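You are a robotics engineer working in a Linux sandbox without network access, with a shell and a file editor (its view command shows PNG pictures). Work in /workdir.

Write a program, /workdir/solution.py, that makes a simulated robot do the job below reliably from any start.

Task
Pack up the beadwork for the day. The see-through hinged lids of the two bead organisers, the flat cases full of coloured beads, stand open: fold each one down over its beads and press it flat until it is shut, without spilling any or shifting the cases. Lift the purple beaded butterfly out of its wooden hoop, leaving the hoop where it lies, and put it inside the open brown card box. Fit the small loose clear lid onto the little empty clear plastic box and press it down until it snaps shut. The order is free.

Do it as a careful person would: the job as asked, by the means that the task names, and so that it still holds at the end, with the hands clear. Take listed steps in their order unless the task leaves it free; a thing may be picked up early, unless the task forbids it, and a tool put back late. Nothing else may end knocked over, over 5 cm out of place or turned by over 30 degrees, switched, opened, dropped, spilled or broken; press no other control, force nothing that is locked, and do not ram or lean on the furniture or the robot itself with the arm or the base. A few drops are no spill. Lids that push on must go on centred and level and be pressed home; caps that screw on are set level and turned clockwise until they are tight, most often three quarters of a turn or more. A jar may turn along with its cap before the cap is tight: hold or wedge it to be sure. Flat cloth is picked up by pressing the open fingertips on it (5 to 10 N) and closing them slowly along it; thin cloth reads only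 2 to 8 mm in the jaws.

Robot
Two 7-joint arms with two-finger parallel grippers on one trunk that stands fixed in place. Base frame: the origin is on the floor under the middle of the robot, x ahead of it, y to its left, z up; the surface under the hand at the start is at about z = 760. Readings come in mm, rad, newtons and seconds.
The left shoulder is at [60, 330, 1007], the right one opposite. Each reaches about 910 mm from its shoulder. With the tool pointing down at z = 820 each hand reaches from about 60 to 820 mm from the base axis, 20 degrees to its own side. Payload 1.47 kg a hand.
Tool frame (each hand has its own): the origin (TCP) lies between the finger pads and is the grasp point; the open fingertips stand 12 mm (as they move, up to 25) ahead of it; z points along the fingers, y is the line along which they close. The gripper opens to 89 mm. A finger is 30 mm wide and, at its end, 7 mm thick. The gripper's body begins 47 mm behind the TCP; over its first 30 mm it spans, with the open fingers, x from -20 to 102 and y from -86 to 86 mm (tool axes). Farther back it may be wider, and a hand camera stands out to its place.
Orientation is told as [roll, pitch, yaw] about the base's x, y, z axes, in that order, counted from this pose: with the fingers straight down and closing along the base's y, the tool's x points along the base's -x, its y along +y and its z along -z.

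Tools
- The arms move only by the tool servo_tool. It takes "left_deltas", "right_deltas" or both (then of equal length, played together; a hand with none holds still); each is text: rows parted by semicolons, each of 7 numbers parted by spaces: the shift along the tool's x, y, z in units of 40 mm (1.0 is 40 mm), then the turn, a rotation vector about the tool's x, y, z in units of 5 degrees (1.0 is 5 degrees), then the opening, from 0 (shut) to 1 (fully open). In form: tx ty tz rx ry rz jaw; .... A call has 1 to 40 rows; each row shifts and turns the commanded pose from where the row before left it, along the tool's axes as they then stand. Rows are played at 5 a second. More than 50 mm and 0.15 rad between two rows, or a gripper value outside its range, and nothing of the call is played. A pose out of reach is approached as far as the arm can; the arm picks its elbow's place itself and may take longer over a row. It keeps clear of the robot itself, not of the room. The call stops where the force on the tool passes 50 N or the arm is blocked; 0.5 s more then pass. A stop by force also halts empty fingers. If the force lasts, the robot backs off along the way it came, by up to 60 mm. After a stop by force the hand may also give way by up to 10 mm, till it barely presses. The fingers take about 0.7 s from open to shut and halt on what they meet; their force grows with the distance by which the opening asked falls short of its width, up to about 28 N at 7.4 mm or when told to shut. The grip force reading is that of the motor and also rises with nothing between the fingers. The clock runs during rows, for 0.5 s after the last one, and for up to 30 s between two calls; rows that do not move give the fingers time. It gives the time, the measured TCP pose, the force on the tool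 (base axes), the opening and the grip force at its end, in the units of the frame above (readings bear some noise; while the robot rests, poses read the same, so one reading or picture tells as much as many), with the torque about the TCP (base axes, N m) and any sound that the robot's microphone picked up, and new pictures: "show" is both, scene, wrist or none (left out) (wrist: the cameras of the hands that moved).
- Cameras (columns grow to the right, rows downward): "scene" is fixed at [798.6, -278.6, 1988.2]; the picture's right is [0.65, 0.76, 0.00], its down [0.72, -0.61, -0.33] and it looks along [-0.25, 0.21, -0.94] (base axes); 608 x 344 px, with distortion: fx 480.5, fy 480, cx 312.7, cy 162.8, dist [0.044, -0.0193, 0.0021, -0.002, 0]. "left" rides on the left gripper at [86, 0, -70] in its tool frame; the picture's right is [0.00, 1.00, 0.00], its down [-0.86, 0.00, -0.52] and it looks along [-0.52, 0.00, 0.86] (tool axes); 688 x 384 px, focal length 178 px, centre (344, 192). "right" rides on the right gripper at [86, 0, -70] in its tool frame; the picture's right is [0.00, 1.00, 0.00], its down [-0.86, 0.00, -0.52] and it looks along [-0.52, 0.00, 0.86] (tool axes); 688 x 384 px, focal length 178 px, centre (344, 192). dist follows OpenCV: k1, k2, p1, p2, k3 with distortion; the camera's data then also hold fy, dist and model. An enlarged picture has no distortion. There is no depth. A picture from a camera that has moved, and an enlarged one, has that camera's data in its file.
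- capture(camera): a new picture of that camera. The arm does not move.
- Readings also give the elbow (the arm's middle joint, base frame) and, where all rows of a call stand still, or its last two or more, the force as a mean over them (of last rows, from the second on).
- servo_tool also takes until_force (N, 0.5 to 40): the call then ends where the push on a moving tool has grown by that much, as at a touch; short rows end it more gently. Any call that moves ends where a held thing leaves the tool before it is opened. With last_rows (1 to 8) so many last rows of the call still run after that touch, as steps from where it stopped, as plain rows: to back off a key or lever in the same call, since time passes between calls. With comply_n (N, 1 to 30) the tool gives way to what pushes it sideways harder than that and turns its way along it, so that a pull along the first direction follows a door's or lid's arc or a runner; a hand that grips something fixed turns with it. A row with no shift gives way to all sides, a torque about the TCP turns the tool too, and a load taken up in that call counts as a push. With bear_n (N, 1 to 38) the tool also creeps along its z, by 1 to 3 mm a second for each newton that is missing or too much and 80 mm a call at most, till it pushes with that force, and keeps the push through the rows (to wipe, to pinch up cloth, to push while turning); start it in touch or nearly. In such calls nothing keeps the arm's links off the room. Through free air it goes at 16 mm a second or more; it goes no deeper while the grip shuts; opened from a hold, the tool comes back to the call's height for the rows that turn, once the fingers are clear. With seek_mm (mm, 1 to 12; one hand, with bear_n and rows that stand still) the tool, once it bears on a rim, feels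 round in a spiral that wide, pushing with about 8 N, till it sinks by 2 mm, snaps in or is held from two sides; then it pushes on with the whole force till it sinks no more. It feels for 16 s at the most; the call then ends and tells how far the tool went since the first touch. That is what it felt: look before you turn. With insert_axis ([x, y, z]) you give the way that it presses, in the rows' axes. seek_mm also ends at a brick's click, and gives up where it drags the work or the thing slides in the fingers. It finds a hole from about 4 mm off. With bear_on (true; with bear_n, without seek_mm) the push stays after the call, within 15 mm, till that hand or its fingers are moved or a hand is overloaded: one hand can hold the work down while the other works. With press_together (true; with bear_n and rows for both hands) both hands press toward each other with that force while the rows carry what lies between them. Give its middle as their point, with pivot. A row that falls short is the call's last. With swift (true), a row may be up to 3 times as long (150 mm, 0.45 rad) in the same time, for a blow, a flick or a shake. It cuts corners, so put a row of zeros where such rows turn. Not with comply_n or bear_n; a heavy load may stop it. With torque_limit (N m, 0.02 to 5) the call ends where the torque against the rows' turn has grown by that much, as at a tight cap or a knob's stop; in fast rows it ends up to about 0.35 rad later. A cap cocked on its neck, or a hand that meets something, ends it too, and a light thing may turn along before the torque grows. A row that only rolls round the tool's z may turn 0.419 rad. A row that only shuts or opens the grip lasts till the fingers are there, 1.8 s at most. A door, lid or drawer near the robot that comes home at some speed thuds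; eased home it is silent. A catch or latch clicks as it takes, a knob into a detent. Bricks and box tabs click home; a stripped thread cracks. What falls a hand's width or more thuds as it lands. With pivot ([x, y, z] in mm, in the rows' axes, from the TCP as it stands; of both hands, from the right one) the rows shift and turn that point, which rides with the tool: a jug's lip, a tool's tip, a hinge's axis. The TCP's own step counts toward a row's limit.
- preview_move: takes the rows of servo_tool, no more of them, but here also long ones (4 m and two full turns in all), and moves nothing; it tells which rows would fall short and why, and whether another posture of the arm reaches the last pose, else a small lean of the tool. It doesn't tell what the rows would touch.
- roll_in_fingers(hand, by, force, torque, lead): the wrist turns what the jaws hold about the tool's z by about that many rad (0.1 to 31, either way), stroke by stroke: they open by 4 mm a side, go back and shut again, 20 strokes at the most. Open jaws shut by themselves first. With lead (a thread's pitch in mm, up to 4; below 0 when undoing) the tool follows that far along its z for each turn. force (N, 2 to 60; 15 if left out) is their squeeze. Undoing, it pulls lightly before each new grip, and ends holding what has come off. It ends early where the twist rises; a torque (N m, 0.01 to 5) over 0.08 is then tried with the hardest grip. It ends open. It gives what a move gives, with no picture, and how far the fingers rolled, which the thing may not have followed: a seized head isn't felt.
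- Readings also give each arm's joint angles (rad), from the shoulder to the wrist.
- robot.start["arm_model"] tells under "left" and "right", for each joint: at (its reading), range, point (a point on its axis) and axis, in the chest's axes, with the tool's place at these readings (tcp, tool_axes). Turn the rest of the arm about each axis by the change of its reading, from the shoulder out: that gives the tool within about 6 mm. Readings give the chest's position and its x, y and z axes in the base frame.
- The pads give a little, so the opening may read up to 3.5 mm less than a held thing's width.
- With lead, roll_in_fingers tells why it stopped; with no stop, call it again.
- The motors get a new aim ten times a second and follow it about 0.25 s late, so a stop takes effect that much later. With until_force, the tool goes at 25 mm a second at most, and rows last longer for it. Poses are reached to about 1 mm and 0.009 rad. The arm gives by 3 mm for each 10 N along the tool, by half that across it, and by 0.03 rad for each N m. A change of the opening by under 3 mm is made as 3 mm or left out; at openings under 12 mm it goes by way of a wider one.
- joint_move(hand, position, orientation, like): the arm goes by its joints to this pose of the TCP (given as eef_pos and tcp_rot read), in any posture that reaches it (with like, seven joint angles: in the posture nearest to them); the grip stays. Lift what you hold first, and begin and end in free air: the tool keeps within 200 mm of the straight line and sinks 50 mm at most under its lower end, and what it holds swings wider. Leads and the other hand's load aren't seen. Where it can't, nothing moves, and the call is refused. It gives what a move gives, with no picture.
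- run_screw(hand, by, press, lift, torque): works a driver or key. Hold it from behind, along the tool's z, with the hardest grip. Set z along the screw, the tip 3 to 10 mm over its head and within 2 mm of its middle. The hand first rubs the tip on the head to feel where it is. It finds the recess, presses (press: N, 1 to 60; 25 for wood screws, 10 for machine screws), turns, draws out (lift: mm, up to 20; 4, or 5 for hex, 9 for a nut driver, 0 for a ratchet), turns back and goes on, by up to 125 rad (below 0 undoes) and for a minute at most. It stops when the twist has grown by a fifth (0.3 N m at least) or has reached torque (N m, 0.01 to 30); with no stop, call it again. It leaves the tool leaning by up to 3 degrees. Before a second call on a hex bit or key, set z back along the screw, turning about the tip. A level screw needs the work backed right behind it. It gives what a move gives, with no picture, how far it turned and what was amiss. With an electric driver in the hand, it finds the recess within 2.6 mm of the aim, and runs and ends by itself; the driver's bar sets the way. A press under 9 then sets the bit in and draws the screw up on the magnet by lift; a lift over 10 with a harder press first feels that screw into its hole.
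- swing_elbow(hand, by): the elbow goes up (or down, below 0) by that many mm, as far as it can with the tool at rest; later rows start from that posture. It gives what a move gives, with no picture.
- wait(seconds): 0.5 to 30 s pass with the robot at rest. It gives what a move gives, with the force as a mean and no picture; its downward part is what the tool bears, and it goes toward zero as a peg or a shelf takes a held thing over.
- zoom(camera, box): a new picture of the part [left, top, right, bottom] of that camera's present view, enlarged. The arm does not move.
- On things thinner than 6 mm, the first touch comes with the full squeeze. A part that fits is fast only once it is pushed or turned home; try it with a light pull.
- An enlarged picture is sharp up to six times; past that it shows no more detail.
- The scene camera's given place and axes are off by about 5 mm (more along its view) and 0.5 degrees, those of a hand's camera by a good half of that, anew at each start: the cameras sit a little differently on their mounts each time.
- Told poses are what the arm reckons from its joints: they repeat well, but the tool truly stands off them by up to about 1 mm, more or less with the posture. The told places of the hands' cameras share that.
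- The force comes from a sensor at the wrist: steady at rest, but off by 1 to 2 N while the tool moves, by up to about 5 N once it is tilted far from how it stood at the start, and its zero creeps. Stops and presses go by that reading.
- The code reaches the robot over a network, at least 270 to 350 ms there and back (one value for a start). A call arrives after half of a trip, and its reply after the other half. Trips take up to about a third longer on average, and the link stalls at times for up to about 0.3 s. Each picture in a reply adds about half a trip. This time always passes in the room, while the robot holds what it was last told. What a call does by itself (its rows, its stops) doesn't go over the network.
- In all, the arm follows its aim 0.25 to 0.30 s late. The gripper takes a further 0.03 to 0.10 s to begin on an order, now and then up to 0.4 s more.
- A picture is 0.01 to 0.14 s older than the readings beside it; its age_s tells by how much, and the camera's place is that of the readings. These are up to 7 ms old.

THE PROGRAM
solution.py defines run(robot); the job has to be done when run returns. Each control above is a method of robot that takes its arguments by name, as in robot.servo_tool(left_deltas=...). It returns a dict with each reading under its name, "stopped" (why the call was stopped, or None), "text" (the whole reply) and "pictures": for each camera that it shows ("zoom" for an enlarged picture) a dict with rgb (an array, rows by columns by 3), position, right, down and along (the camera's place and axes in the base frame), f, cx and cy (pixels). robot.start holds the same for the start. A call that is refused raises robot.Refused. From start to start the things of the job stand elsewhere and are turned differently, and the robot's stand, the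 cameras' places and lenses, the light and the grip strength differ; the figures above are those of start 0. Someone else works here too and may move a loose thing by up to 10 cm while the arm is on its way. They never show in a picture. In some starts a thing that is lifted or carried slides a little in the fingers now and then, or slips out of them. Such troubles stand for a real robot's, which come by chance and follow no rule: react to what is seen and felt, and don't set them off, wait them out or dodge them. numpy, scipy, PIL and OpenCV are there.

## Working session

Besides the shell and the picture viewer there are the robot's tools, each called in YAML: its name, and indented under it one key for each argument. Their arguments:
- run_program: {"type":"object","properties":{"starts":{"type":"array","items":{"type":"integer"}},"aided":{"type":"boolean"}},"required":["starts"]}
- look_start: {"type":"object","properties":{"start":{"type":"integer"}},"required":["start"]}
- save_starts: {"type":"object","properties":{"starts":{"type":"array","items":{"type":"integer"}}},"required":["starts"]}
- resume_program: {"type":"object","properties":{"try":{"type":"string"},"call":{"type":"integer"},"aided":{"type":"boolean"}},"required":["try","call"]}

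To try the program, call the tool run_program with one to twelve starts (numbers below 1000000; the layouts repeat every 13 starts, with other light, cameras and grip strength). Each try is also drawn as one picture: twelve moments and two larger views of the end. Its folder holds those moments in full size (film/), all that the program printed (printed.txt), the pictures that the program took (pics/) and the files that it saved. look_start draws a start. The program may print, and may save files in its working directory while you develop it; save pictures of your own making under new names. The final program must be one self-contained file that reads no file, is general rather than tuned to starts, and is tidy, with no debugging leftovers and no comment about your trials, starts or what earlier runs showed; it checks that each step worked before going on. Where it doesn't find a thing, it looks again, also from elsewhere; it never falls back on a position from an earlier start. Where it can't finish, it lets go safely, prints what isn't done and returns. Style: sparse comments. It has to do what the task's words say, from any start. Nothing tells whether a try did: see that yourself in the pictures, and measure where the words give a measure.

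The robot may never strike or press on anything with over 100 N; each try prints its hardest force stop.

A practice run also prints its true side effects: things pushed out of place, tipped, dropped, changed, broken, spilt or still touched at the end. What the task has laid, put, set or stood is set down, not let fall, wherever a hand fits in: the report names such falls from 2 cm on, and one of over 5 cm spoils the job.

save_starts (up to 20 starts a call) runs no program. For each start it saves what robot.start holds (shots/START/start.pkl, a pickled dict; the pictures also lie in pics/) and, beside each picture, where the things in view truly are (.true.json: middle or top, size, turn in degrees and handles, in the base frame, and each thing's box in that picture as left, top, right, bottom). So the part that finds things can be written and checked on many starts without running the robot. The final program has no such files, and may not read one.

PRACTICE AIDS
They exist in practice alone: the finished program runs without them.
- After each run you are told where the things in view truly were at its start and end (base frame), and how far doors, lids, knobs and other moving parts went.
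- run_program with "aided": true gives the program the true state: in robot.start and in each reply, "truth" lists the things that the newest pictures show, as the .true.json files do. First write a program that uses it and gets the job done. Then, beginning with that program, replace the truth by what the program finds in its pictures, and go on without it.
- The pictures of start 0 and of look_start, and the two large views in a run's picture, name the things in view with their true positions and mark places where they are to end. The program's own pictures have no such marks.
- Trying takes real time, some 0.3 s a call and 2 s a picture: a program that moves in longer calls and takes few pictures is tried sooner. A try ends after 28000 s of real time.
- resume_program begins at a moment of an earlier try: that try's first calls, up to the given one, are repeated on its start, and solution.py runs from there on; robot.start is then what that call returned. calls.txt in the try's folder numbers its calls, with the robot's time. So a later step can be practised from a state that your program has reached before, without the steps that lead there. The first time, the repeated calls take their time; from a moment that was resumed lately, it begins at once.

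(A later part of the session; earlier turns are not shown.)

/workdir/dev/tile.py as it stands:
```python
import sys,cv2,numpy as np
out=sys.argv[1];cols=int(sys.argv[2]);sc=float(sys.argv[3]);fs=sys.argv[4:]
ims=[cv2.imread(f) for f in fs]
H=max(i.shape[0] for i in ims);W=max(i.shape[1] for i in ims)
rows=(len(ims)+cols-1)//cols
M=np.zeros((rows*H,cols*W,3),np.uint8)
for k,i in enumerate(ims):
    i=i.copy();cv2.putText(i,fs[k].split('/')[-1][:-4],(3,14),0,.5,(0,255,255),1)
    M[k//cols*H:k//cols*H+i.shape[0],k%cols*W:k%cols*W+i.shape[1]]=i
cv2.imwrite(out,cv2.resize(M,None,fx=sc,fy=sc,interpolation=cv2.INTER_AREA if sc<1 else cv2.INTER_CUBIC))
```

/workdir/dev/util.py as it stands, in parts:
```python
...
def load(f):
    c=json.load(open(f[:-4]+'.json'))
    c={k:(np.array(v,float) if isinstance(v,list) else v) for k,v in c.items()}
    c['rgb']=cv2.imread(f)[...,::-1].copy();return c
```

View /workdir/dev/m0.png

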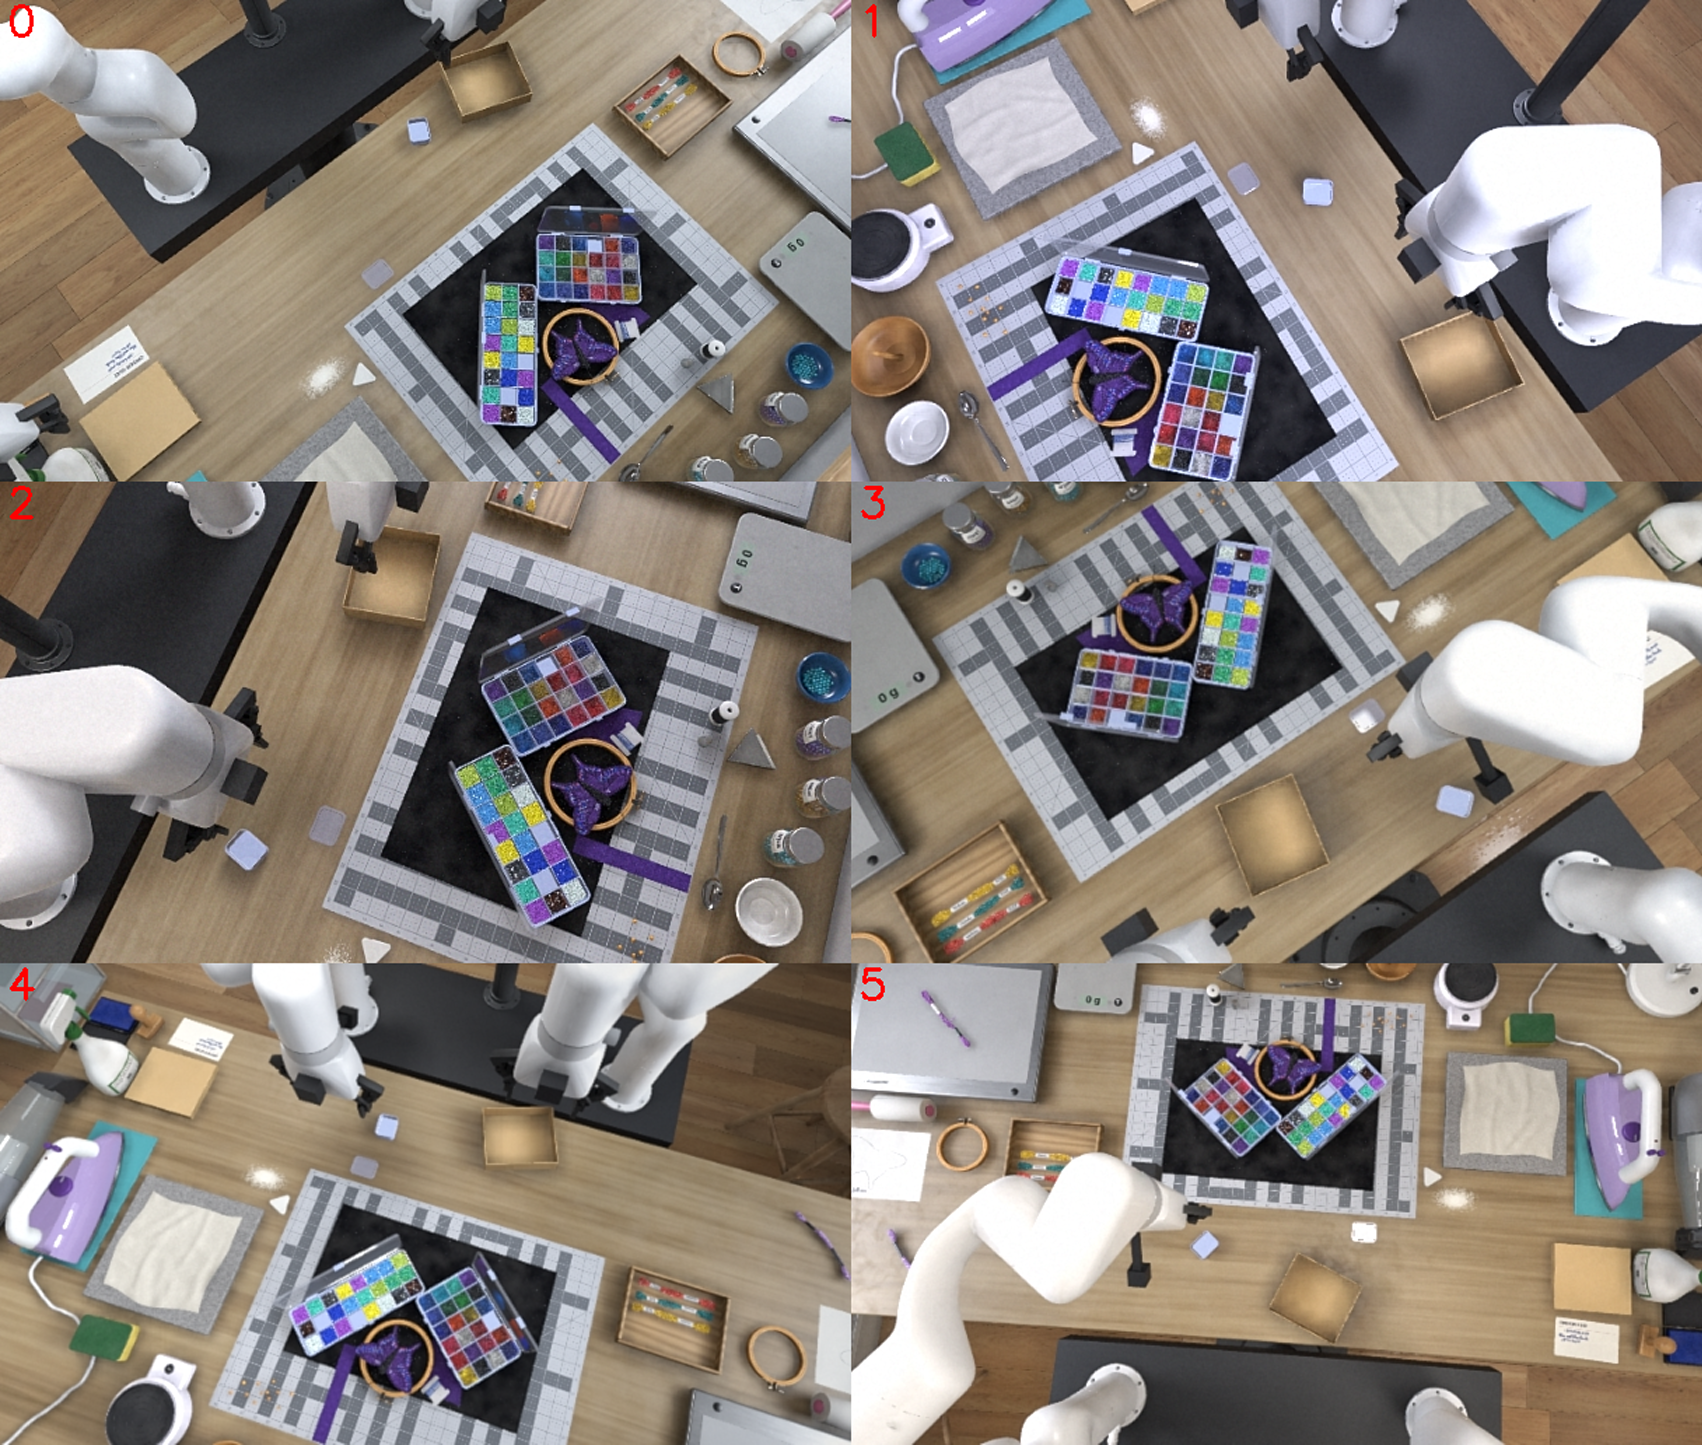

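```bash
cd /workdir; cat dev/mont.py dev/summ.py; python dev/summ.py; ls runs/002_start2/pics runs/003_start2/pics runs/005_start2/pics | head -150; cat dev/e4.py dev/e8.py
```

```text
import pickle,cv2,numpy as np
ims=[]
for i in range(20):
    s=pickle.load(open(f'shots/{i}/start.pkl','rb'))
    im=s['pictures']['scene']['rgb'].copy()
    cv2.putText(im,str(i),(5,25),0,1,(255,0,0),2)
    ims.append(im)
for k in range(0,18,6):
    m=np.vstack([np.hstack(ims[k+2*r:k+2*r+2]) for r in range(3)])
    cv2.imwrite(f'dev/m{k}.png',cv2.resize(m[...,::-1],None,fx=1.4,fy=1.4,interpolation=cv2.INTER_CUBIC))
import pickle,json,sys,numpy as np
for i in range(20):
    s=pickle.load(open(f'shots/{i}/start.pkl','rb'))
    T={}
    for c in ['scene','left','right']:
        for t in json.load(open(f'shots/{i}/pics/000_{c}.true.json'))['things']:
            T[t['name']+('_top' if 'top' in t else '')]=t
    print('---',i,s['left_eef_pos'],s['left_tcp_rot'],s['right_eef_pos'],s['right_tcp_rot'],s['chest position'], s['pictures']['scene']['position'],s['pictures']['scene']['f'])
    for k,t in T.items():
        if any(w in k for w in ['organiser','butterfly','findings','hoop']) or k=='brown gift box':
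            print('  ',k,{a:b for a,b in t.items() if a not in('name','box','moves','shut_open')})
    if i<2: print(T.keys())
--- 0 [363.4, 147.0, 1095.3] [0.0, 0.0, 0.002] [454.7, -662.4, 1092.5] [0.0, 0.0, 0.0] [0.2, -0.1, 1006.9] [ 798.6 -278.6 1988.2] 480.5
   cut bead organiser lid {'centre': [709.0, -113.0, 831.0], 'handles': [[708.0, -107.0, 883.0]], 'axis': [0.73, -0.69, 0.0], 'pivot': [713.0, -109.0, 781.0], 'now': 91.0}
   seed bead organiser lid {'centre': [676.0, 189.0, 846.0], 'handles': [[647.0, 151.0, 913.0]], 'axis': [-0.68, -0.73, 0.0], 'pivot': [680.0, 185.0, 781.0], 'now': 91.0}
   beaded felt butterfly {'centre': [828.0, 15.0, 777.0], 'size': [121.0, 126.0, 25.0], 'yaw': -90.0, 'tilt': 0, 'foot_top_z': [764.0, 789.0]}
   small findings box {'centre': [306.0, 87.0, 769.0], 'size': [50.0, 40.0, 18.0], 'yaw': 149.0, 'tilt': 0, 'foot_top_z': [760.0, 778.0]}
   brown gift box {'centre': [312.0, 259.0, 777.0], 'size': [150.0, 130.0, 35.0], 'yaw': 69.0, 'tilt': 0, 'foot_top_z': [760.0, 795.0]}
dict_keys(['cut bead organiser lid', 'seed bead organiser lid', 'beaded felt butterfly', 'brown gift box_top', 'small findings box', 'spray bottle trigger', 'spray bottle', 'brown gift box lid', 'brown gift box', 'rubber stamp', 'iron heat dial', 'order card', 'ink pad lid', 'hand vacuum power button', 'iron', 'ink pad'])
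--- 1 [353.2, 169.7, 1103.7] [0.0, 0.0, 0.0] [359.3, -154.3, 1134.2] [0.0, 0.0, 0.002] [0.1, 0.0, 1007.0] [ 588.9  230.8 1820.7] 463.2
   cut bead organiser lid {'centre': [659.0, -113.0, 831.0], 'handles': [[658.0, -107.0, 883.0]], 'axis': [0.73, -0.69, 0.0], 'pivot': [663.0, -109.0, 781.0], 'now': 91.0}
   seed bead organiser lid {'centre': [626.0, 189.0, 846.0], 'handles': [[597.0, 152.0, 913.0]], 'axis': [-0.68, -0.73, 0.0], 'pivot': [630.0, 185.0, 781.0], 'now': 91.0}
   beaded felt butterfly {'centre': [778.0, 15.0, 777.0], 'size': [121.0, 126.0, 25.0], 'yaw': -90.0, 'tilt': 0, 'foot_top_z': [764.0, 789.0]}
   small findings box {'centre': [335.0, -69.0, 769.0], 'size': [50.0, 40.0, 18.0], 'yaw': -35.0, 'tilt': 0, 'foot_top_z': [760.0, 778.0]}
   brown gift box {'centre': [302.0, 291.0, 777.0], 'size': [150.0, 130.0, 35.0], 'yaw': -11.0, 'tilt': 0, 'foot_top_z': [760.0, 795.0]}
   small findings box lid {'centre': [430.0, -160.0, 763.0], 'size': [53.0, 43.0, 5.0], 'yaw': -90.0, 'tilt': 0, 'foot_top_z': [760.0, 765.0]}
dict_keys(['cut bead organiser lid', 'seed bead organiser lid', 'beaded felt butterfly', 'brown gift box_top', 'small findings box', 'brown gift box', 'small findings box lid', "tailor's chalk"])
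--- 2 [414.4, 206.5, 1088.4] [0.0, 0.0, 0.0] [375.2, -111.2, 1065.4] [0.0, 0.0, 0.0] [-0.0, -0.1, 1007.0] [ 614.6 -136.6 1762.5] 480.5
   cut bead organiser lid {'centre': [659.0, -63.0, 831.0], 'handles': [[658.0, -57.0, 883.0]], 'axis': [0.73, -0.69, 0.0], 'pivot': [663.0, -59.0, 781.0], 'now': 91.0}
   seed bead organiser lid {'centre': [626.0, 239.0, 846.0], 'handles': [[597.0, 201.0, 913.0]], 'axis': [-0.68, -0.73, 0.0], 'pivot': [630.0, 235.0, 781.0], 'now': 91.0}
   beaded felt butterfly {'centre': [778.0, 65.0, 777.0], 'size': [121.0, 126.0, 25.0], 'yaw': -90.0, 'tilt': 0, 'foot_top_z': [764.0, 789.0]}
   small findings box {'centre': [336.0, -181.0, 769.0], 'size': [50.0, 40.0, 18.0], 'yaw': -19.0, 'tilt': 0, 'foot_top_z': [760.0, 778.0]}
   small findings box lid {'centre': [430.0, -110.0, 763.0], 'size': [53.0, 43.0, 5.0], 'yaw': -90.0, 'tilt': 0, 'foot_top_z': [760.0, 765.0]}
   brown gift box {'centre': [377.0, 292.0, 777.0], 'size': [150.0, 130.0, 35.0], 'yaw': -80.0, 'tilt': 0, 'foot_top_z': [760.0, 795.0]}
   seed bead organiser {'centre': [679.0, 190.0, 775.0], 'size': [187.0, 128.0, 21.0], 'yaw': 47.0, 'tilt': 0, 'foot_top_z': [764.0, 785.0]}
   cut bead organiser {'centre': [698.0, -22.0, 775.0], 'size': [246.0, 98.0, 21.0], 'yaw': 137.0, 'tilt': 0, 'foot_top_z': [764.0, 785.0]}
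--- 3 [364.3, 143.3, 1151.8] [0.0, 0.0, -0.002] [416.2, -202.9, 1067.0] [0.0, 0.0, 0.0] [-0.0, 0.0, 1007.0] [ 406.7  -15.6 1791.6] 449.1
   cut bead organiser lid {'centre': [709.0, -163.0, 831.0], 'handles': [[708.0, -157.0, 883.0]], 'axis': [0.73, -0.69, 0.0], 'pivot': [713.0, -159.0, 781.0], 'now': 91.0}
   seed bead organiser lid {'centre': [676.0, 139.0, 846.0], 'handles': [[647.0, 101.0, 913.0]], 'axis': [-0.68, -0.73, 0.0], 'pivot': [680.0, 135.0, 781.0], 'now': 91.0}
   beaded felt butterfly {'centre': [828.0, -35.0, 777.0], 'size': [121.0, 126.0, 25.0], 'yaw': -90.0, 'tilt': 0, 'foot_top_z': [764.0, 789.0]}
   small findings box {'centre': [288.0, -244.0, 769.0], 'size': [50.0, 40.0, 18.0], 'yaw': 39.0, 'tilt': 0, 'foot_top_z': [760.0, 778.0]}
   small findings box lid {'centre': [480.0, -210.0, 763.0], 'size': [53.0, 43.0, 5.0], 'yaw': -90.0, 'tilt': 0, 'foot_top_z': [760.0, 765.0]}
   brown gift box {'centre': [408.0, 25.0, 777.0], 'size': [150.0, 130.0, 35.0], 'yaw': 169.0, 'tilt': 0, 'foot_top_z': [760.0, 795.0]}
--- 4 [365.2, 142.1, 1121.5] [0.0, 0.0, -0.002] [432.3, -164.1, 1064.8] [0.0, 0.0, 0.0] [-0.0, -0.0, 1007.0] [ 754.8  102.3 1775.5] 366.1
   cut bead organiser lid {'centre': [659.0, -113.0, 831.0], 'handles': [[658.0, -107.0, 883.0]], 'axis': [0.73, -0.69, 0.0], 'pivot': [663.0, -109.0, 781.0], 'now': 91.0}
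   seed bead organiser lid {'centre': [626.0, 189.0, 846.0], 'handles': [[597.0, 151.0, 913.0]], 'axis': [-0.68, -0.73, 0.0], 'pivot': [630.0, 185.0, 781.0], 'now': 91.0}
   beaded felt butterfly {'centre': [778.0, 15.0, 777.0], 'size': [121.0, 126.0, 25.0], 'yaw': -90.0, 'tilt': 0, 'foot_top_z': [764.0, 789.0]}
   small findings box {'centre': [329.0, -144.0, 769.0], 'size': [50.0, 40.0, 18.0], 'yaw': -176.0, 'tilt': 0, 'foot_top_z': [760.0, 778.0]}
   small findings box lid {'centre': [430.0, -160.0, 763.0], 'size': [53.0, 43.0, 5.0], 'yaw': -90.0, 'tilt': 0, 'foot_top_z': [760.0, 765.0]}
   brown gift box {'centre': [272.0, 135.0, 777.0], 'size': [150.0, 130.0, 35.0], 'yaw': 109.0, 'tilt': 0, 'foot_top_z': [760.0, 795.0]}
   cut bead organiser {'centre': [698.0, -72.0, 775.0], 'size': [246.0, 98.0, 21.0], 'yaw': 137.0, 'tilt': 0, 'foot_top_z': [764.0, 785.0]}
--- 5 [420.9, 190.9, 1074.0] [0.002, 0.002, -0.002] [441.9, -677.3, 1022.3] [0.0, 0.0, 0.0] [-0.2, 0.0, 1007.0] [ 371.6  -12.5 1856.1] 365.4
   cut bead organiser lid {'centre': [659.0, -113.0, 831.0], 'handles': [[658.0, -107.0, 883.0]], 'axis': [0.73, -0.69, 0.0], 'pivot': [663.0, -109.0, 781.0], 'now': 91.0}
   seed bead organiser lid {'centre': [626.0, 189.0, 846.0], 'handles': [[597.0, 151.0, 913.0]], 'axis': [-0.68, -0.73, 0.0], 'pivot': [630.0, 185.0, 781.0], 'now': 91.0}
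   beaded felt butterfly {'centre': [778.0, 15.0, 777.0], 'size': [121.0, 126.0, 25.0], 'yaw': -90.0, 'tilt': 0, 'foot_top_z': [764.0, 789.0]}
   small findings box {'centre': [378.0, 173.0, 769.0], 'size': [50.0, 40.0, 18.0], 'yaw': 138.0, 'tilt': 0, 'foot_top_z': [760.0, 778.0]}
--- 6 [362.1, 150.8, 1127.8] [-0.002, 0.0, 0.003] [370.4, -126.8, 1142.5] [0.0, 0.0, -0.002] [-0.2, -0.0, 1007.0] [ 591.   232.5 1826.8] 464.3
   cut bead organiser lid {'centre': [659.0, -113.0, 831.0], 'handles': [[658.0, -107.0, 883.0]], 'axis': [0.73, -0.69, 0.0], 'pivot': [663.0, -109.0, 781.0], 'now': 91.0}
   seed bead organiser lid {'centre': [626.0, 189.0, 846.0], 'handles': [[597.0, 151.0, 913.0]], 'axis': [-0.68, -0.73, 0.0], 'pivot': [630.0, 185.0, 781.0], 'now': 91.0}
   beaded felt butterfly {'centre': [778.0, 15.0, 777.0], 'size': [121.0, 126.0, 25.0], 'yaw': -90.0, 'tilt': 0, 'foot_top_z': [764.0, 789.0]}
   small findings box {'centre': [343.0, 26.0, 769.0], 'size': [50.0, 40.0, 18.0], 'yaw': 66.0, 'tilt': 0, 'foot_top_z': [760.0, 778.0]}
   small findings box lid {'centre': [430.0, -160.0, 763.0], 'size': [53.0, 43.0, 5.0], 'yaw': -90.0, 'tilt': 0, 'foot_top_z': [760.0, 765.0]}
   brown gift box {'centre': [344.0, 301.0, 777.0], 'size': [150.0, 130.0, 35.0], 'yaw': 30.0, 'tilt': 0, 'foot_top_z': [760.0, 795.0]}
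--- 7 [390.1, 249.2, 1065.8] [0.0, 0.002, 0.0] [443.3, -132.4, 1051.4] [-0.002, 0.0, 0.0] [-0.0, 0.2, 1006.8] [ 535.5  412.3 1802. ] 450.7
   cut bead organiser lid {'centre': [659.0, -63.0, 831.0], 'handles': [[658.0, -57.0, 883.0]], 'axis': [0.73, -0.69, 0.0], 'pivot': [663.0, -59.0, 781.0], 'now': 91.0}
   seed bead organiser lid {'centre': [626.0, 239.0, 846.0], 'handles': [[597.0, 202.0, 913.0]], 'axis': [-0.68, -0.73, 0.0], 'pivot': [630.0, 235.0, 781.0], 'now': 91.0}
   beaded felt butterfly {'centre': [778.0, 65.0, 777.0], 'size': [121.0, 126.0, 25.0], 'yaw': -90.0, 'tilt': 0, 'foot_top_z': [764.0, 789.0]}
   small findings box {'centre': [345.0, -226.0, 769.0], 'size': [50.0, 40.0, 18.0], 'yaw': -172.0, 'tilt': 0, 'foot_top_z': [760.0, 778.0]}
   small findings box lid {'centre': [430.0, -110.0, 763.0], 'size': [53.0, 43.0, 5.0], 'yaw': -90.0, 'tilt': 0, 'foot_top_z': [760.0, 765.0]}
   brown gift box {'centre': [315.0, 328.0, 777.0], 'size': [150.0, 130.0, 35.0], 'yaw': -166.0, 'tilt': 0, 'foot_top_z': [760.0, 795.0]}
   cut bead organiser {'centre': [698.0, -22.0, 775.0], 'size': [246.0, 98.0, 21.0], 'yaw': 137.0, 'tilt': 0, 'foot_top_z': [764.0, 785.0]}
   seed bead organiser {'centre': [679.0, 190.0, 775.0], 'size': [187.0, 128.0, 21.0], 'yaw': 47.0, 'tilt': 0, 'foot_top_z': [764.0, 785.0]}
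--- 8 [399.9, 232.9, 1050.7] [0.0, -0.002, 0.0] [367.4, -135.3, 1080.4] [0.0, 0.0, 0.0] [-0.1, 0.0, 1007.1] [ 784.8  242.1 1765.3] 379.0
   cut bead organiser lid {'centre': [659.0, -63.0, 831.0], 'handles': [[658.0, -57.0, 883.0]], 'axis': [0.73, -0.69, 0.0], 'pivot': [663.0, -59.0, 781.0], 'now': 91.0}
   seed bead organiser lid {'centre': [626.0, 239.0, 846.0], 'handles': [[597.0, 201.0, 913.0]], 'axis': [-0.68, -0.73, 0.0], 'pivot': [630.0, 235.0, 781.0], 'now': 91.0}
   beaded felt butterfly {'centre': [778.0, 65.0, 777.0], 'size': [121.0, 126.0, 25.0], 'yaw': -90.0, 'tilt': 0, 'foot_top_z': [764.0, 789.0]}
   small findings box {'centre': [246.0, -23.0, 769.0], 'size': [50.0, 40.0, 18.0], 'yaw': 45.0, 'tilt': 0, 'foot_top_z': [760.0, 778.0]}
   brown gift box {'centre': [363.0, 282.0, 777.0], 'size': [150.0, 130.0, 35.0], 'yaw': -126.0, 'tilt': 0, 'foot_top_z': [760.0, 795.0]}
   small findings box lid {'centre': [430.0, -110.0, 763.0], 'size': [53.0, 43.0, 5.0], 'yaw': -90.0, 'tilt': 0, 'foot_top_z': [760.0, 765.0]}
   seed bead organiser {'centre': [679.0, 190.0, 775.0], 'size': [187.0, 128.0, 21.0], 'yaw': 47.0, 'tilt': 0, 'foot_top_z': [764.0, 785.0]}
--- 9 [427.4, 176.8, 1048.7] [0.0, 0.002, 0.0] [438.6, -148.0, 1060.9] [0.0, 0.0, 0.0] [-0.0, 0.0, 1007.1] [ 607.   347.4 2144.8] 480.5
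   cut bead organiser lid {'centre': [659.0, -113.0, 831.0], 'handles': [[658.0, -107.0, 883.0]], 'axis': [0.73, -0.69, 0.0], 'pivot': [663.0, -109.0, 781.0], 'now': 91.0}
   seed bead organiser lid {'centre': [626.0, 189.0, 846.0], 'handles': [[597.0, 152.0, 913.0]], 'axis': [-0.68, -0.73, 0.0], 'pivot': [630.0, 185.0, 781.0], 'now': 91.0}
   beaded felt butterfly {'centre': [778.0, 15.0, 777.0], 'size': [121.0, 126.0, 25.0], 'yaw': -90.0, 'tilt': 0, 'foot_top_z': [764.0, 789.0]}
   small findings box {'centre': [234.0, -58.0, 769.0], 'size': [50.0, 40.0, 18.0], 'yaw': 59.0, 'tilt': 0, 'foot_top_z': [760.0, 778.0]}
   small findings box lid {'centre': [430.0, -160.0, 763.0], 'size': [53.0, 43.0, 5.0], 'yaw': -90.0, 'tilt': 0, 'foot_top_z': [760.0, 765.0]}
   brown gift box {'centre': [306.0, 295.0, 777.0], 'size': [150.0, 130.0, 35.0], 'yaw': 177.0, 'tilt': 0, 'foot_top_z': [760.0, 795.0]}
   seed bead organiser {'centre': [679.0, 140.0, 775.0], 'size': [187.0, 128.0, 21.0], 'yaw': 47.0, 'tilt': 0, 'foot_top_z': [764.0, 785.0]}
   cut bead organiser {'centre': [698.0, -72.0, 775.0], 'size': [246.0, 98.0, 21.0], 'yaw': 137.0, 'tilt': 0, 'foot_top_z': [764.0, 785.0]}
--- 10 [377.0, 106.1, 1084.3] [0.0, 0.0, 0.0] [405.9, -222.1, 1100.6] [-0.002, 0.0, 0.0] [0.1, 0.0, 1007.0] [ 555.6 -179.3 1776.4] 480.5
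   cut bead organiser lid {'centre': [659.0, -163.0, 831.0], 'handles': [[658.0, -157.0, 883.0]], 'axis': [0.73, -0.69, 0.0], 'pivot': [663.0, -159.0, 781.0], 'now': 91.0}
   seed bead organiser lid {'centre': [626.0, 139.0, 846.0], 'handles': [[597.0, 101.0, 913.0]], 'axis': [-0.68, -0.73, 0.0], 'pivot': [630.0, 135.0, 781.0], 'now': 91.0}
   beaded felt butterfly {'centre': [778.0, -35.0, 777.0], 'size': [121.0, 126.0, 25.0], 'yaw': -90.0, 'tilt': 0, 'foot_top_z': [764.0, 789.0]}
   small findings box {'centre': [212.0, -161.0, 769.0], 'size': [50.0, 40.0, 18.0], 'yaw': 104.0, 'tilt': 0, 'foot_top_z': [760.0, 778.0]}
   brown gift box {'centre': [322.0, 100.0, 777.0], 'size': [150.0, 130.0, 35.0], 'yaw': -176.0, 'tilt': 0, 'foot_top_z': [760.0, 795.0]}
   small findings box lid {'centre': [430.0, -210.0, 763.0], 'size': [53.0, 43.0, 5.0], 'yaw': -90.0, 'tilt': 0, 'foot_top_z': [760.0, 765.0]}
   seed bead organiser {'centre': [679.0, 90.0, 775.0], 'size': [187.0, 128.0, 21.0], 'yaw': 47.0, 'tilt': 0, 'foot_top_z': [764.0, 785.0]}
--- 11 [376.6, 106.9, 1147.3] [0.0, 0.0, 0.0] [420.8, -192.9, 1083.8] [0.0, -0.002, 0.0] [0.0, -0.0, 1006.9] [ 756.2  436.7 2092.7] 480.5
   cut bead organiser lid {'centre': [709.0, -163.0, 831.0], 'handles': [[708.0, -157.0, 883.0]], 'axis': [0.73, -0.69, 0.0], 'pivot': [713.0, -159.0, 781.0], 'now': 91.0}
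   seed bead organiser lid {'centre': [676.0, 139.0, 846.0], 'handles': [[647.0, 101.0, 913.0]], 'axis': [-0.68, -0.73, 0.0], 'pivot': [680.0, 135.0, 781.0], 'now': 91.0}
   beaded felt butterfly {'centre': [828.0, -35.0, 777.0], 'size': [121.0, 126.0, 25.0], 'yaw': -90.0, 'tilt': 0, 'foot_top_z': [764.0, 789.0]}
   small findings box {'centre': [447.0, -126.0, 769.0], 'size': [50.0, 40.0, 18.0], 'yaw': 90.0, 'tilt': 0, 'foot_top_z': [760.0, 778.0]}
   small findings box lid {'centre': [480.0, -210.0, 763.0], 'size': [53.0, 43.0, 5.0], 'yaw': -90.0, 'tilt': 0, 'foot_top_z': [760.0, 765.0]}
   brown gift box {'centre': [309.0, 129.0, 777.0], 'size': [150.0, 130.0, 35.0], 'yaw': -158.0, 'tilt': 0, 'foot_top_z': [760.0, 795.0]}
--- 12 [352.1, 172.8, 1125.9] [0.0, 0.0, 0.0] [356.5, -162.1, 1100.4] [0.0, 0.0, -0.002] [-0.1, -0.1, 1007.1] [ 552.8  307.4 1792.5] 480.5
   cut bead organiser lid {'centre': [659.0, -113.0, 831.0], 'handles': [[658.0, -107.0, 883.0]], 'axis': [0.73, -0.69, 0.0], 'pivot': [663.0, -109.0, 781.0], 'now': 91.0}
   seed bead organiser lid {'centre': [626.0, 189.0, 846.0], 'handles': [[597.0, 151.0, 913.0]], 'axis': [-0.68, -0.73, 0.0], 'pivot': [630.0, 185.0, 781.0], 'now': 91.0}
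   beaded felt butterfly {'centre': [778.0, 15.0, 777.0], 'size': [121.0, 126.0, 25.0], 'yaw': -90.0, 'tilt': 0, 'foot_top_z': [764.0, 789.0]}
   small findings box {'centre': [377.0, -219.0, 769.0], 'size': [50.0, 40.0, 18.0], 'yaw': 34.0, 'tilt': 0, 'foot_top_z': [760.0, 778.0]}
   small findings box lid {'centre': [430.0, -160.0, 763.0], 'size': [53.0, 43.0, 5.0], 'yaw': -90.0, 'tilt': 0, 'foot_top_z': [760.0, 765.0]}
   brown gift box {'centre': [285.0, 175.0, 777.0], 'size': [150.0, 130.0, 35.0], 'yaw': -151.0, 'tilt': 0, 'foot_top_z': [760.0, 795.0]}
--- 13 [351.3, 172.5, 1132.3] [0.0, 0.0, 0.0] [429.5, -171.9, 1078.5] [0.0, 0.0, 0.0] [-0.0, 0.1, 1007.0] [ 861.7   53.2 1798.5] 356.8
   cut bead organiser lid {'centre': [709.0, -113.0, 831.0], 'handles': [[708.0, -107.0, 883.0]], 'axis': [0.73, -0.69, 0.0], 'pivot': [713.0, -109.0, 781.0], 'now': 91.0}
   seed bead organiser lid {'centre': [676.0, 189.0, 846.0], 'handles': [[647.0, 151.0, 913.0]], 'axis': [-0.68, -0.73, 0.0], 'pivot': [680.0, 185.0, 781.0], 'now': 91.0}
   beaded felt butterfly {'centre': [828.0, 15.0, 777.0], 'size': [121.0, 126.0, 25.0], 'yaw': -90.0, 'tilt': 0, 'foot_top_z': [764.0, 789.0]}
   small findings box {'centre': [306.0, 87.0, 769.0], 'size': [50.0, 40.0, 18.0], 'yaw': 149.0, 'tilt': 0, 'foot_top_z': [760.0, 778.0]}
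   small findings box lid {'centre': [480.0, -160.0, 763.0], 'size': [53.0, 43.0, 5.0], 'yaw': -90.0, 'tilt': 0, 'foot_top_z': [760.0, 765.0]}
   brown gift box {'centre': [312.0, 259.0, 777.0], 'size': [150.0, 130.0, 35.0], 'yaw': 69.0, 'tilt': 0, 'foot_top_z': [760.0, 795.0]}
--- 14 [409.9, 215.2, 1082.8] [0.0, 0.0, 0.0] [359.2, -155.9, 1131.3] [0.0, -0.002, 0.002] [-0.0, -0.1, 1006.9] [ 551.   246.4 1819.6] 480.5
   cut bead organiser lid {'centre': [659.0, -113.0, 831.0], 'handles': [[658.0, -107.0, 883.0]], 'axis': [0.73, -0.69, 0.0], 'pivot': [663.0, -109.0, 781.0], 'now': 91.0}
   seed bead organiser lid {'centre': [626.0, 189.0, 846.0], 'handles': [[597.0, 152.0, 913.0]], 'axis': [-0.68, -0.73, 0.0], 'pivot': [630.0, 185.0, 781.0], 'now': 91.0}
   beaded felt butterfly {'centre': [778.0, 15.0, 777.0], 'size': [121.0, 126.0, 25.0], 'yaw': -90.0, 'tilt': 0, 'foot_top_z': [764.0, 789.0]}
   small findings box {'centre': [335.0, -69.0, 769.0], 'size': [50.0, 40.0, 18.0], 'yaw': -35.0, 'tilt': 0, 'foot_top_z': [760.0, 778.0]}
   brown gift box {'centre': [302.0, 291.0, 777.0], 'size': [150.0, 130.0, 35.0], 'yaw': -11.0, 'tilt': 0, 'foot_top_z': [760.0, 795.0]}
   small findings box lid {'centre': [430.0, -160.0, 763.0], 'size': [53.0, 43.0, 5.0], 'yaw': -90.0, 'tilt': 0, 'foot_top_z': [760.0, 765.0]}
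   seed bead organiser {'centre': [679.0, 140.0, 775.0], 'size': [187.0, 128.0, 21.0], 'yaw': 47.0, 'tilt': 0, 'foot_top_z': [764.0, 785.0]}
--- 15 [422.0, 189.9, 1071.3] [0.0, 0.0, 0.0] [425.3, -182.6, 1058.8] [0.0, -0.002, -0.002] [0.1, -0.0, 1007.0] [ 786.7   21.  1749.8] 348.3
   cut bead organiser lid {'centre': [659.0, -63.0, 831.0], 'handles': [[658.0, -57.0, 883.0]], 'axis': [0.73, -0.69, 0.0], 'pivot': [663.0, -59.0, 781.0], 'now': 91.0}
   seed bead organiser lid {'centre': [626.0, 239.0, 846.0], 'handles': [[597.0, 201.0, 913.0]], 'axis': [-0.68, -0.73, 0.0], 'pivot': [630.0, 235.0, 781.0], 'now': 91.0}
   beaded felt butterfly {'centre': [778.0, 65.0, 777.0], 'size': [121.0, 126.0, 25.0], 'yaw': -90.0, 'tilt': 0, 'foot_top_z': [764.0, 789.0]}
   small findings box {'centre': [336.0, -181.0, 769.0], 'size': [50.0, 40.0, 18.0], 'yaw': -19.0, 'tilt': 0, 'foot_top_z': [760.0, 778.0]}
   small findings box lid {'centre': [430.0, -110.0, 763.0], 'size': [53.0, 43.0, 5.0], 'yaw': -90.0, 'tilt': 0, 'foot_top_z': [760.0, 765.0]}
   brown gift box {'centre': [377.0, 292.0, 777.0], 'size': [150.0, 130.0, 35.0], 'yaw': -80.0, 'tilt': 0, 'foot_top_z': [760.0, 795.0]}
   seed bead organiser {'centre': [679.0, 190.0, 775.0], 'size': [187.0, 128.0, 21.0], 'yaw': 47.0, 'tilt': 0, 'foot_top_z': [764.0, 785.0]}
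   cut bead organiser {'centre': [698.0, -22.0, 775.0], 'size': [246.0, 98.0, 21.0], 'yaw': 137.0, 'tilt': 0, 'foot_top_z': [764.0, 785.0]}
--- 16 [364.4, 141.2, 1118.4] [-0.002, 0.003, 0.002] [440.7, -228.5, 1097.5] [0.0, -0.002, 0.0] [-0.1, 0.1, 1007.0] [ 285.2    5.8 1743.4] 401.9
   cut bead organiser lid {'centre': [709.0, -163.0, 831.0], 'handles': [[708.0, -157.0, 883.0]], 'axis': [0.73, -0.69, 0.0], 'pivot': [713.0, -159.0, 781.0], 'now': 91.0}
   seed bead organiser lid {'centre': [676.0, 139.0, 846.0], 'handles': [[647.0, 101.0, 913.0]], 'axis': [-0.68, -0.73, 0.0], 'pivot': [680.0, 135.0, 781.0], 'now': 91.0}
   beaded felt butterfly {'centre': [828.0, -35.0, 777.0], 'size': [121.0, 126.0, 25.0], 'yaw': -90.0, 'tilt': 0, 'foot_top_z': [764.0, 789.0]}
   small findings box {'centre': [288.0, -244.0, 769.0], 'size': [50.0, 40.0, 18.0], 'yaw': 39.0, 'tilt': 0, 'foot_top_z': [760.0, 778.0]}
   small findings box lid {'centre': [480.0, -210.0, 763.0], 'size': [53.0, 43.0, 5.0], 'yaw': -90.0, 'tilt': 0, 'foot_top_z': [760.0, 765.0]}
   brown gift box {'centre': [408.0, 25.0, 777.0], 'size': [150.0, 130.0, 35.0], 'yaw': 169.0, 'tilt': 0, 'foot_top_z': [760.0, 795.0]}
--- 17 [365.7, 139.3, 1094.3] [0.0, -0.002, -0.001] [359.2, -156.7, 1125.0] [0.0, 0.0, -0.002] [0.2, -0.1, 1007.0] [ 496.7  -67.3 1808.3] 480.5
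   cut bead organiser lid {'centre': [659.0, -113.0, 831.0], 'handles': [[658.0, -107.0, 883.0]], 'axis': [0.73, -0.69, 0.0], 'pivot': [663.0, -109.0, 781.0], 'now': 91.0}
   seed bead organiser lid {'centre': [626.0, 189.0, 846.0], 'handles': [[597.0, 152.0, 913.0]], 'axis': [-0.68, -0.73, 0.0], 'pivot': [630.0, 185.0, 781.0], 'now': 91.0}
   beaded felt butterfly {'centre': [778.0, 15.0, 777.0], 'size': [121.0, 126.0, 25.0], 'yaw': -90.0, 'tilt': 0, 'foot_top_z': [764.0, 789.0]}
   small findings box {'centre': [329.0, -144.0, 769.0], 'size': [50.0, 40.0, 18.0], 'yaw': -176.0, 'tilt': 0, 'foot_top_z': [760.0, 778.0]}
   brown gift box {'centre': [272.0, 135.0, 777.0], 'size': [150.0, 130.0, 35.0], 'yaw': 109.0, 'tilt': 0, 'foot_top_z': [760.0, 795.0]}
   small findings box lid {'centre': [430.0, -160.0, 763.0], 'size': [53.0, 43.0, 5.0], 'yaw': -90.0, 'tilt': 0, 'foot_top_z': [760.0, 765.0]}
   seed bead organiser {'centre': [679.0, 140.0, 775.0], 'size': [187.0, 128.0, 21.0], 'yaw': 47.0, 'tilt': 0, 'foot_top_z': [764.0, 785.0]}
--- 18 [369.1, 128.9, 1091.7] [0.0, 0.0, -0.002] [366.7, -137.8, 1122.8] [0.0, 0.0, -0.002] [-0.1, -0.1, 1007.2] [ 484.1  183.5 1761.3] 480.5
   cut bead organiser lid {'centre': [659.0, -113.0, 831.0], 'handles': [[658.0, -107.0, 883.0]], 'axis': [0.73, -0.69, 0.0], 'pivot': [663.0, -109.0, 781.0], 'now': 91.0}
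   seed bead organiser lid {'centre': [626.0, 189.0, 846.0], 'handles': [[597.0, 151.0, 913.0]], 'axis': [-0.68, -0.73, 0.0], 'pivot': [630.0, 185.0, 781.0], 'now': 91.0}
   beaded felt butterfly {'centre': [778.0, 15.0, 777.0], 'size': [121.0, 126.0, 25.0], 'yaw': -90.0, 'tilt': 0, 'foot_top_z': [764.0, 789.0]}
   small findings box {'centre': [378.0, 173.0, 769.0], 'size': [50.0, 40.0, 18.0], 'yaw': 138.0, 'tilt': 0, 'foot_top_z': [760.0, 778.0]}
   small findings box lid {'centre': [430.0, -160.0, 763.0], 'size': [53.0, 43.0, 5.0], 'yaw': -90.0, 'tilt': 0, 'foot_top_z': [760.0, 765.0]}
   brown gift box {'centre': [288.0, -65.0, 777.0], 'size': [150.0, 130.0, 35.0], 'yaw': 66.0, 'tilt': 0, 'foot_top_z': [760.0, 795.0]}
   seed bead organiser {'centre': [679.0, 140.0, 775.0], 'size': [187.0, 128.0, 21.0], 'yaw': 47.0, 'tilt': 0, 'foot_top_z': [764.0, 785.0]}
--- 19 [343.1, 188.7, 1142.3] [0.0, 0.0, 0.0] [454.8, -662.8, 1063.9] [0.0, 0.0, 0.0] [0.1, -0.1, 1006.9] [ 689.  -328.8 1984.7] 480.5
   cut bead organiser lid {'centre': [659.0, -113.0, 831.0], 'handles': [[658.0, -107.0, 883.0]], 'axis': [0.73, -0.69, 0.0], 'pivot': [663.0, -109.0, 781.0], 'now': 91.0}
   seed bead organiser lid {'centre': [626.0, 189.0, 846.0], 'handles': [[597.0, 152.0, 913.0]], 'axis': [-0.68, -0.73, 0.0], 'pivot': [630.0, 185.0, 781.0], 'now': 91.0}
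   beaded felt butterfly {'centre': [778.0, 15.0, 777.0], 'size': [121.0, 126.0, 25.0], 'yaw': -90.0, 'tilt': 0, 'foot_top_z': [764.0, 789.0]}
   small findings box {'centre': [343.0, 26.0, 769.0], 'size': [50.0, 40.0, 18.0], 'yaw': 66.0, 'tilt': 0, 'foot_top_z': [760.0, 778.0]}
   brown gift box {'centre': [344.0, 301.0, 777.0], 'size': [150.0, 130.0, 35.0], 'yaw': 30.0, 'tilt': 0, 'foot_top_z': [760.0, 795.0]}
runs/002_start2/pics:
000_left.json
000_left.png
000_right.json
000_right.png
000_scene.json
000_scene.png
001_zoom.json
001_zoom.png
002_zoom.json
002_zoom.png
003_zoom.json
003_zoom.png
004_zoom.json
004_zoom.png
005_zoom.json
005_zoom.png
006_zoom.json
006_zoom.png
011_left.json
011_left.png
012_left.json
012_left.png
012_scene.json
012_scene.png
013_zoom.json
013_zoom.png

runs/003_start2/pics:
000_left.json
000_left.png
000_right.json
000_right.png
000_scene.json
000_scene.png
042_right.json
042_right.png
043_zoom.json
043_zoom.png
046_right.json
046_right.png
048_zoom.json
048_zoom.png
051_right.json
051_right.png
053_zoom.json
053_zoom.png
059_left.json
059_left.png
060_zoom.json
060_zoom.png
062_left.json
062_left.png
063_zoom.json
063_zoom.png

runs/005_start2/pics:
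000_left.json
000_left.png
000_right.json
000_right.png
000_scene.json
000_scene.png
006_right.json
006_right.png
006_scene.json
006_scene.png
007_zoom.json
007_zoom.png
018_right.json
018_right.png
018_scene.json
018_scene.png
019_zoom.json
019_zoom.png
027_left.json
027_left.png
027_scene.json
027_scene.png
028_zoom.json
028_zoom.png
038_left.json
038_left.png
038_scene.json
038_scene.png
039_zoom.json
039_zoom.png
043_left.json
043_left.png
044_zoom.json
044_zoom.png
045_left.json
045_left.png
046_zoom.json
046_zoom.png
047_left.json
047_left.png
049_zoom.json
049_zoom.png
050_left.json
050_left.png
051_zoom.json
051_zoom.png
052_left.json
052_left.png
054_zoom.json
054_zoom.png
def run(robot):
    s=robot.start;T=truth(s)
    L=Arm(robot,'left');A=Arm(robot,'right')
    for arm,name,W in [(A,'cut',100),(L,'seed',130)]:
        t=T[name+' bead organiser lid'];H=np.array(t['pivot']);ax=np.array(t['axis']);ax/=np.linalg.norm(ax)
        d=np.cross(Z,ax);az=np.arctan2(d[1],d[0])
        R=down(np.pi+az,D(25),az)
        r=W-30
        p=lidpose(H,d,D(91),r,30,R)
        sg=1 if arm is L else -1
        arm.jm([450,250*sg,1050],down(np.pi+az));arm.st()
        arm.go(p+[0,0,100],R,0.0);arm.st()
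        o=arm.go(p,R);arm.st()
        o=arm.play(arm.rows([(lidpose(H,d,D(a),r,8,R),R) for a in [91,80,70,60]],step=8));arm.st();print(ang(o))
        o=arm.go(lidpose(H,d,0,W-2,20,R),R,show='both');arm.st();print(ang(o))
        c=o['pictures'][arm.side]
        zoom_at(robot,arm.side,c,H+d*W,60)
        for f in [5,8,11,15,20,25,30]:
            o=arm.go(arm.p+[0,0,-30],R,step=2,until_force=f);arm.st('f=%d'%f);print(ang(o))
        o=arm.go(lidpose(H,d,0,W-2,20,R),R,show='both');print(ang(o))
        zoom_at(robot,arm.side,o['pictures'][arm.side],H+d*W,60)
        arm.go([450,250*sg,1050],down(np.pi+az))
    print({k:(t['centre'],t.get('yaw'),t.get('size'),t.get('handles')) for k,t in truth(o).items() if 'organiser' in k})
    L.go([700,100,1000],down(np.pi,D(25),0))
    for p,R in [([740,140,860],down(np.pi-D(20),D(35),-D(20))),([750,70,860],down(np.pi-D(20),D(35),-D(20))),([700,10,860],down(np.pi-D(20),D(35),-D(20))),([700,95,850],down(np.pi-D(20),D(50),-D(20))),([775,170,840],down(np.pi-D(100),D(45),-D(100)))]:
        o=L.go(p,R,show='wrist');L.st()
        zoom_at(robot,'left',o['pictures']['left'],[785,65,777],55)
    L.go([740,170,1000])
def sb(o):
    return [(k[-7:],t['centre'],t.get('yaw'),t.get('tilt')) for k,t in truth(o).items() if 'findings' in k]
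def run(robot):
    A=Arm(robot,'right')
    R=down(np.pi+np.pi/2)
    A.jm([430,-110,900],R);A.st()
    o=A.go([430,-110,830],R,0.62,show='wrist');A.st()
    zoom_at(robot,'right',o['pictures']['right'],[430,-110,763],48)
    o=A.go([430,-110,790],R,show='wrist');A.st()
    zoom_at(robot,'right',o['pictures']['right'],[430,-110,763],60)
    o=A.go([430,-110,776],R,step=0.7,until_force=1.5);A.st()
    o=A.go(A.p+2.2*Z);A.st()
    o=A.go(None,None,0.38);A.st();print(sb(o))
    o=A.go(A.cp+30*Z,step=8,show='wrist');A.st();print(sb(o))
    zoom_at(robot,'right',o['pictures']['right'],A.p-22*Z,60)
    R=down(np.pi+D(-19))
    o=A.go([336,-181,830],R,show='wrist');A.st();print(sb(o))
    zoom_at(robot,'right',o['pictures']['right'],A.p-30*Z,60)
    o=A.go([336,-181,808],R,show='wrist');A.st();print(sb(o))
    zoom_at(robot,'right',o['pictures']['right'],A.p-22*Z,60)
    for f in [2,6,12,20]:
        o=A.go(A.cp-15*Z,step=0.7,until_force=f);A.st(f);print(sb(o))
    o=A.go(None,None,0.62,show='wrist');A.st();print(sb(o))
    zoom_at(robot,'right',o['pictures']['right'],A.p-22*Z,60)
    o=A.go(A.cp+30*Z,step=8,show='wrist');A.st();print(sb(o))
    zoom_at(robot,'right',o['pictures']['right'],[336,-181,775],48)
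```

```bash
cd /workdir; python dev/tile.py dev/t.png 2 1.2 runs/005_start2/pics/043_left.png runs/005_start2/pics/044_zoom.png runs/005_start2/pics/006_right.png runs/005_start2/pics/007_zoom.png $(ls runs/012_start2/pics/*right.png | sed -n 2p) $(ls runs/012_start2/pics/*zoom.png | sed -n 1p) $(ls runs/012_start2/pics/*zoom.png | sed -n 4p) $(ls runs/012_start2/pics/*zoom.png | sed -n 5p); cat runs/005_start2/pics/043_left.json runs/005_start2/pics/044_zoom.json; python -c "
import pickle
s=pickle.load(open('shots/2/start.pkl','rb'))
print(s['arm_model']['left']); print(s.keys())"
```

```text
{"position": [768.5, 129.5, 965.2], "right": [-0.342, -0.9397, -0.0016], "down": [-0.9376, 0.3415, -0.0653], "along": [0.062, -0.0208, -0.9979], "f": 177.8, "cx": 344.0, "cy": 192.0, "age_s": 0.044}{"position": [768.5, 129.5, 965.3], "right": [-0.3419, -0.9398, -0.0016], "down": [-0.9377, 0.3414, -0.0653], "along": [0.062, -0.0208, -0.9979], "f": 620.7, "cx": 164.2, "cy": 275.8, "age_s": 0.041}{'at': [1.38178, -0.54873, -0.77772, 2.02371, -0.37559, 1.53135, -2.44294], 'range': [[-3.05433, 3.05433], [-2.02458, 2.05949], [-3.05433, 3.05433], [-0.05236, 3.15905], [-3.05433, 3.05433], [-1.65806, 3.10669], [-3.05433, 3.05433]], 'point': [[60.0, 330.0, 0.0], [60.0, 330.0, 0.0], [31.3, 480.1, 250.0], [73.5, 455.7, 269.5], [356.0, 255.5, 328.1], [356.0, 255.5, 328.1], [414.2, 206.7, 231.2]], 'axis': [[0.0, 0.0, -1.0], [0.9822, 0.1878, 0.0], [0.098, -0.5123, -0.8532], [0.5874, 0.7218, -0.3659], [-0.7652, 0.6426, 0.0392], [0.6431, 0.7658, 0.0006], [-0.0006, -0.0002, 1.0]], 'slides': [False, False, False, False, False, False, False], 'tcp': [414.3, 206.7, 81.4], 'tool_axes': [[-1.0, -0.0002, -0.0006], [-0.0002, 1.0, 0.0002], [0.0006, 0.0002, -1.0]]}
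dict_keys(['stopped', 'text', 'time_s', 'left_eef_pos', 'left_tcp_rot', 'left_ft_force', 'left_moment', 'left_width', 'left_gripper_force', 'left_joint angles', 'left_elbow', 'right_eef_pos', 'right_tcp_rot', 'right_ft_force', 'right_moment', 'right_width', 'right_gripper_force', 'right_joint angles', 'right_elbow', 'chest position', 'chest axes', 'pictures', 'arm_model'])
```

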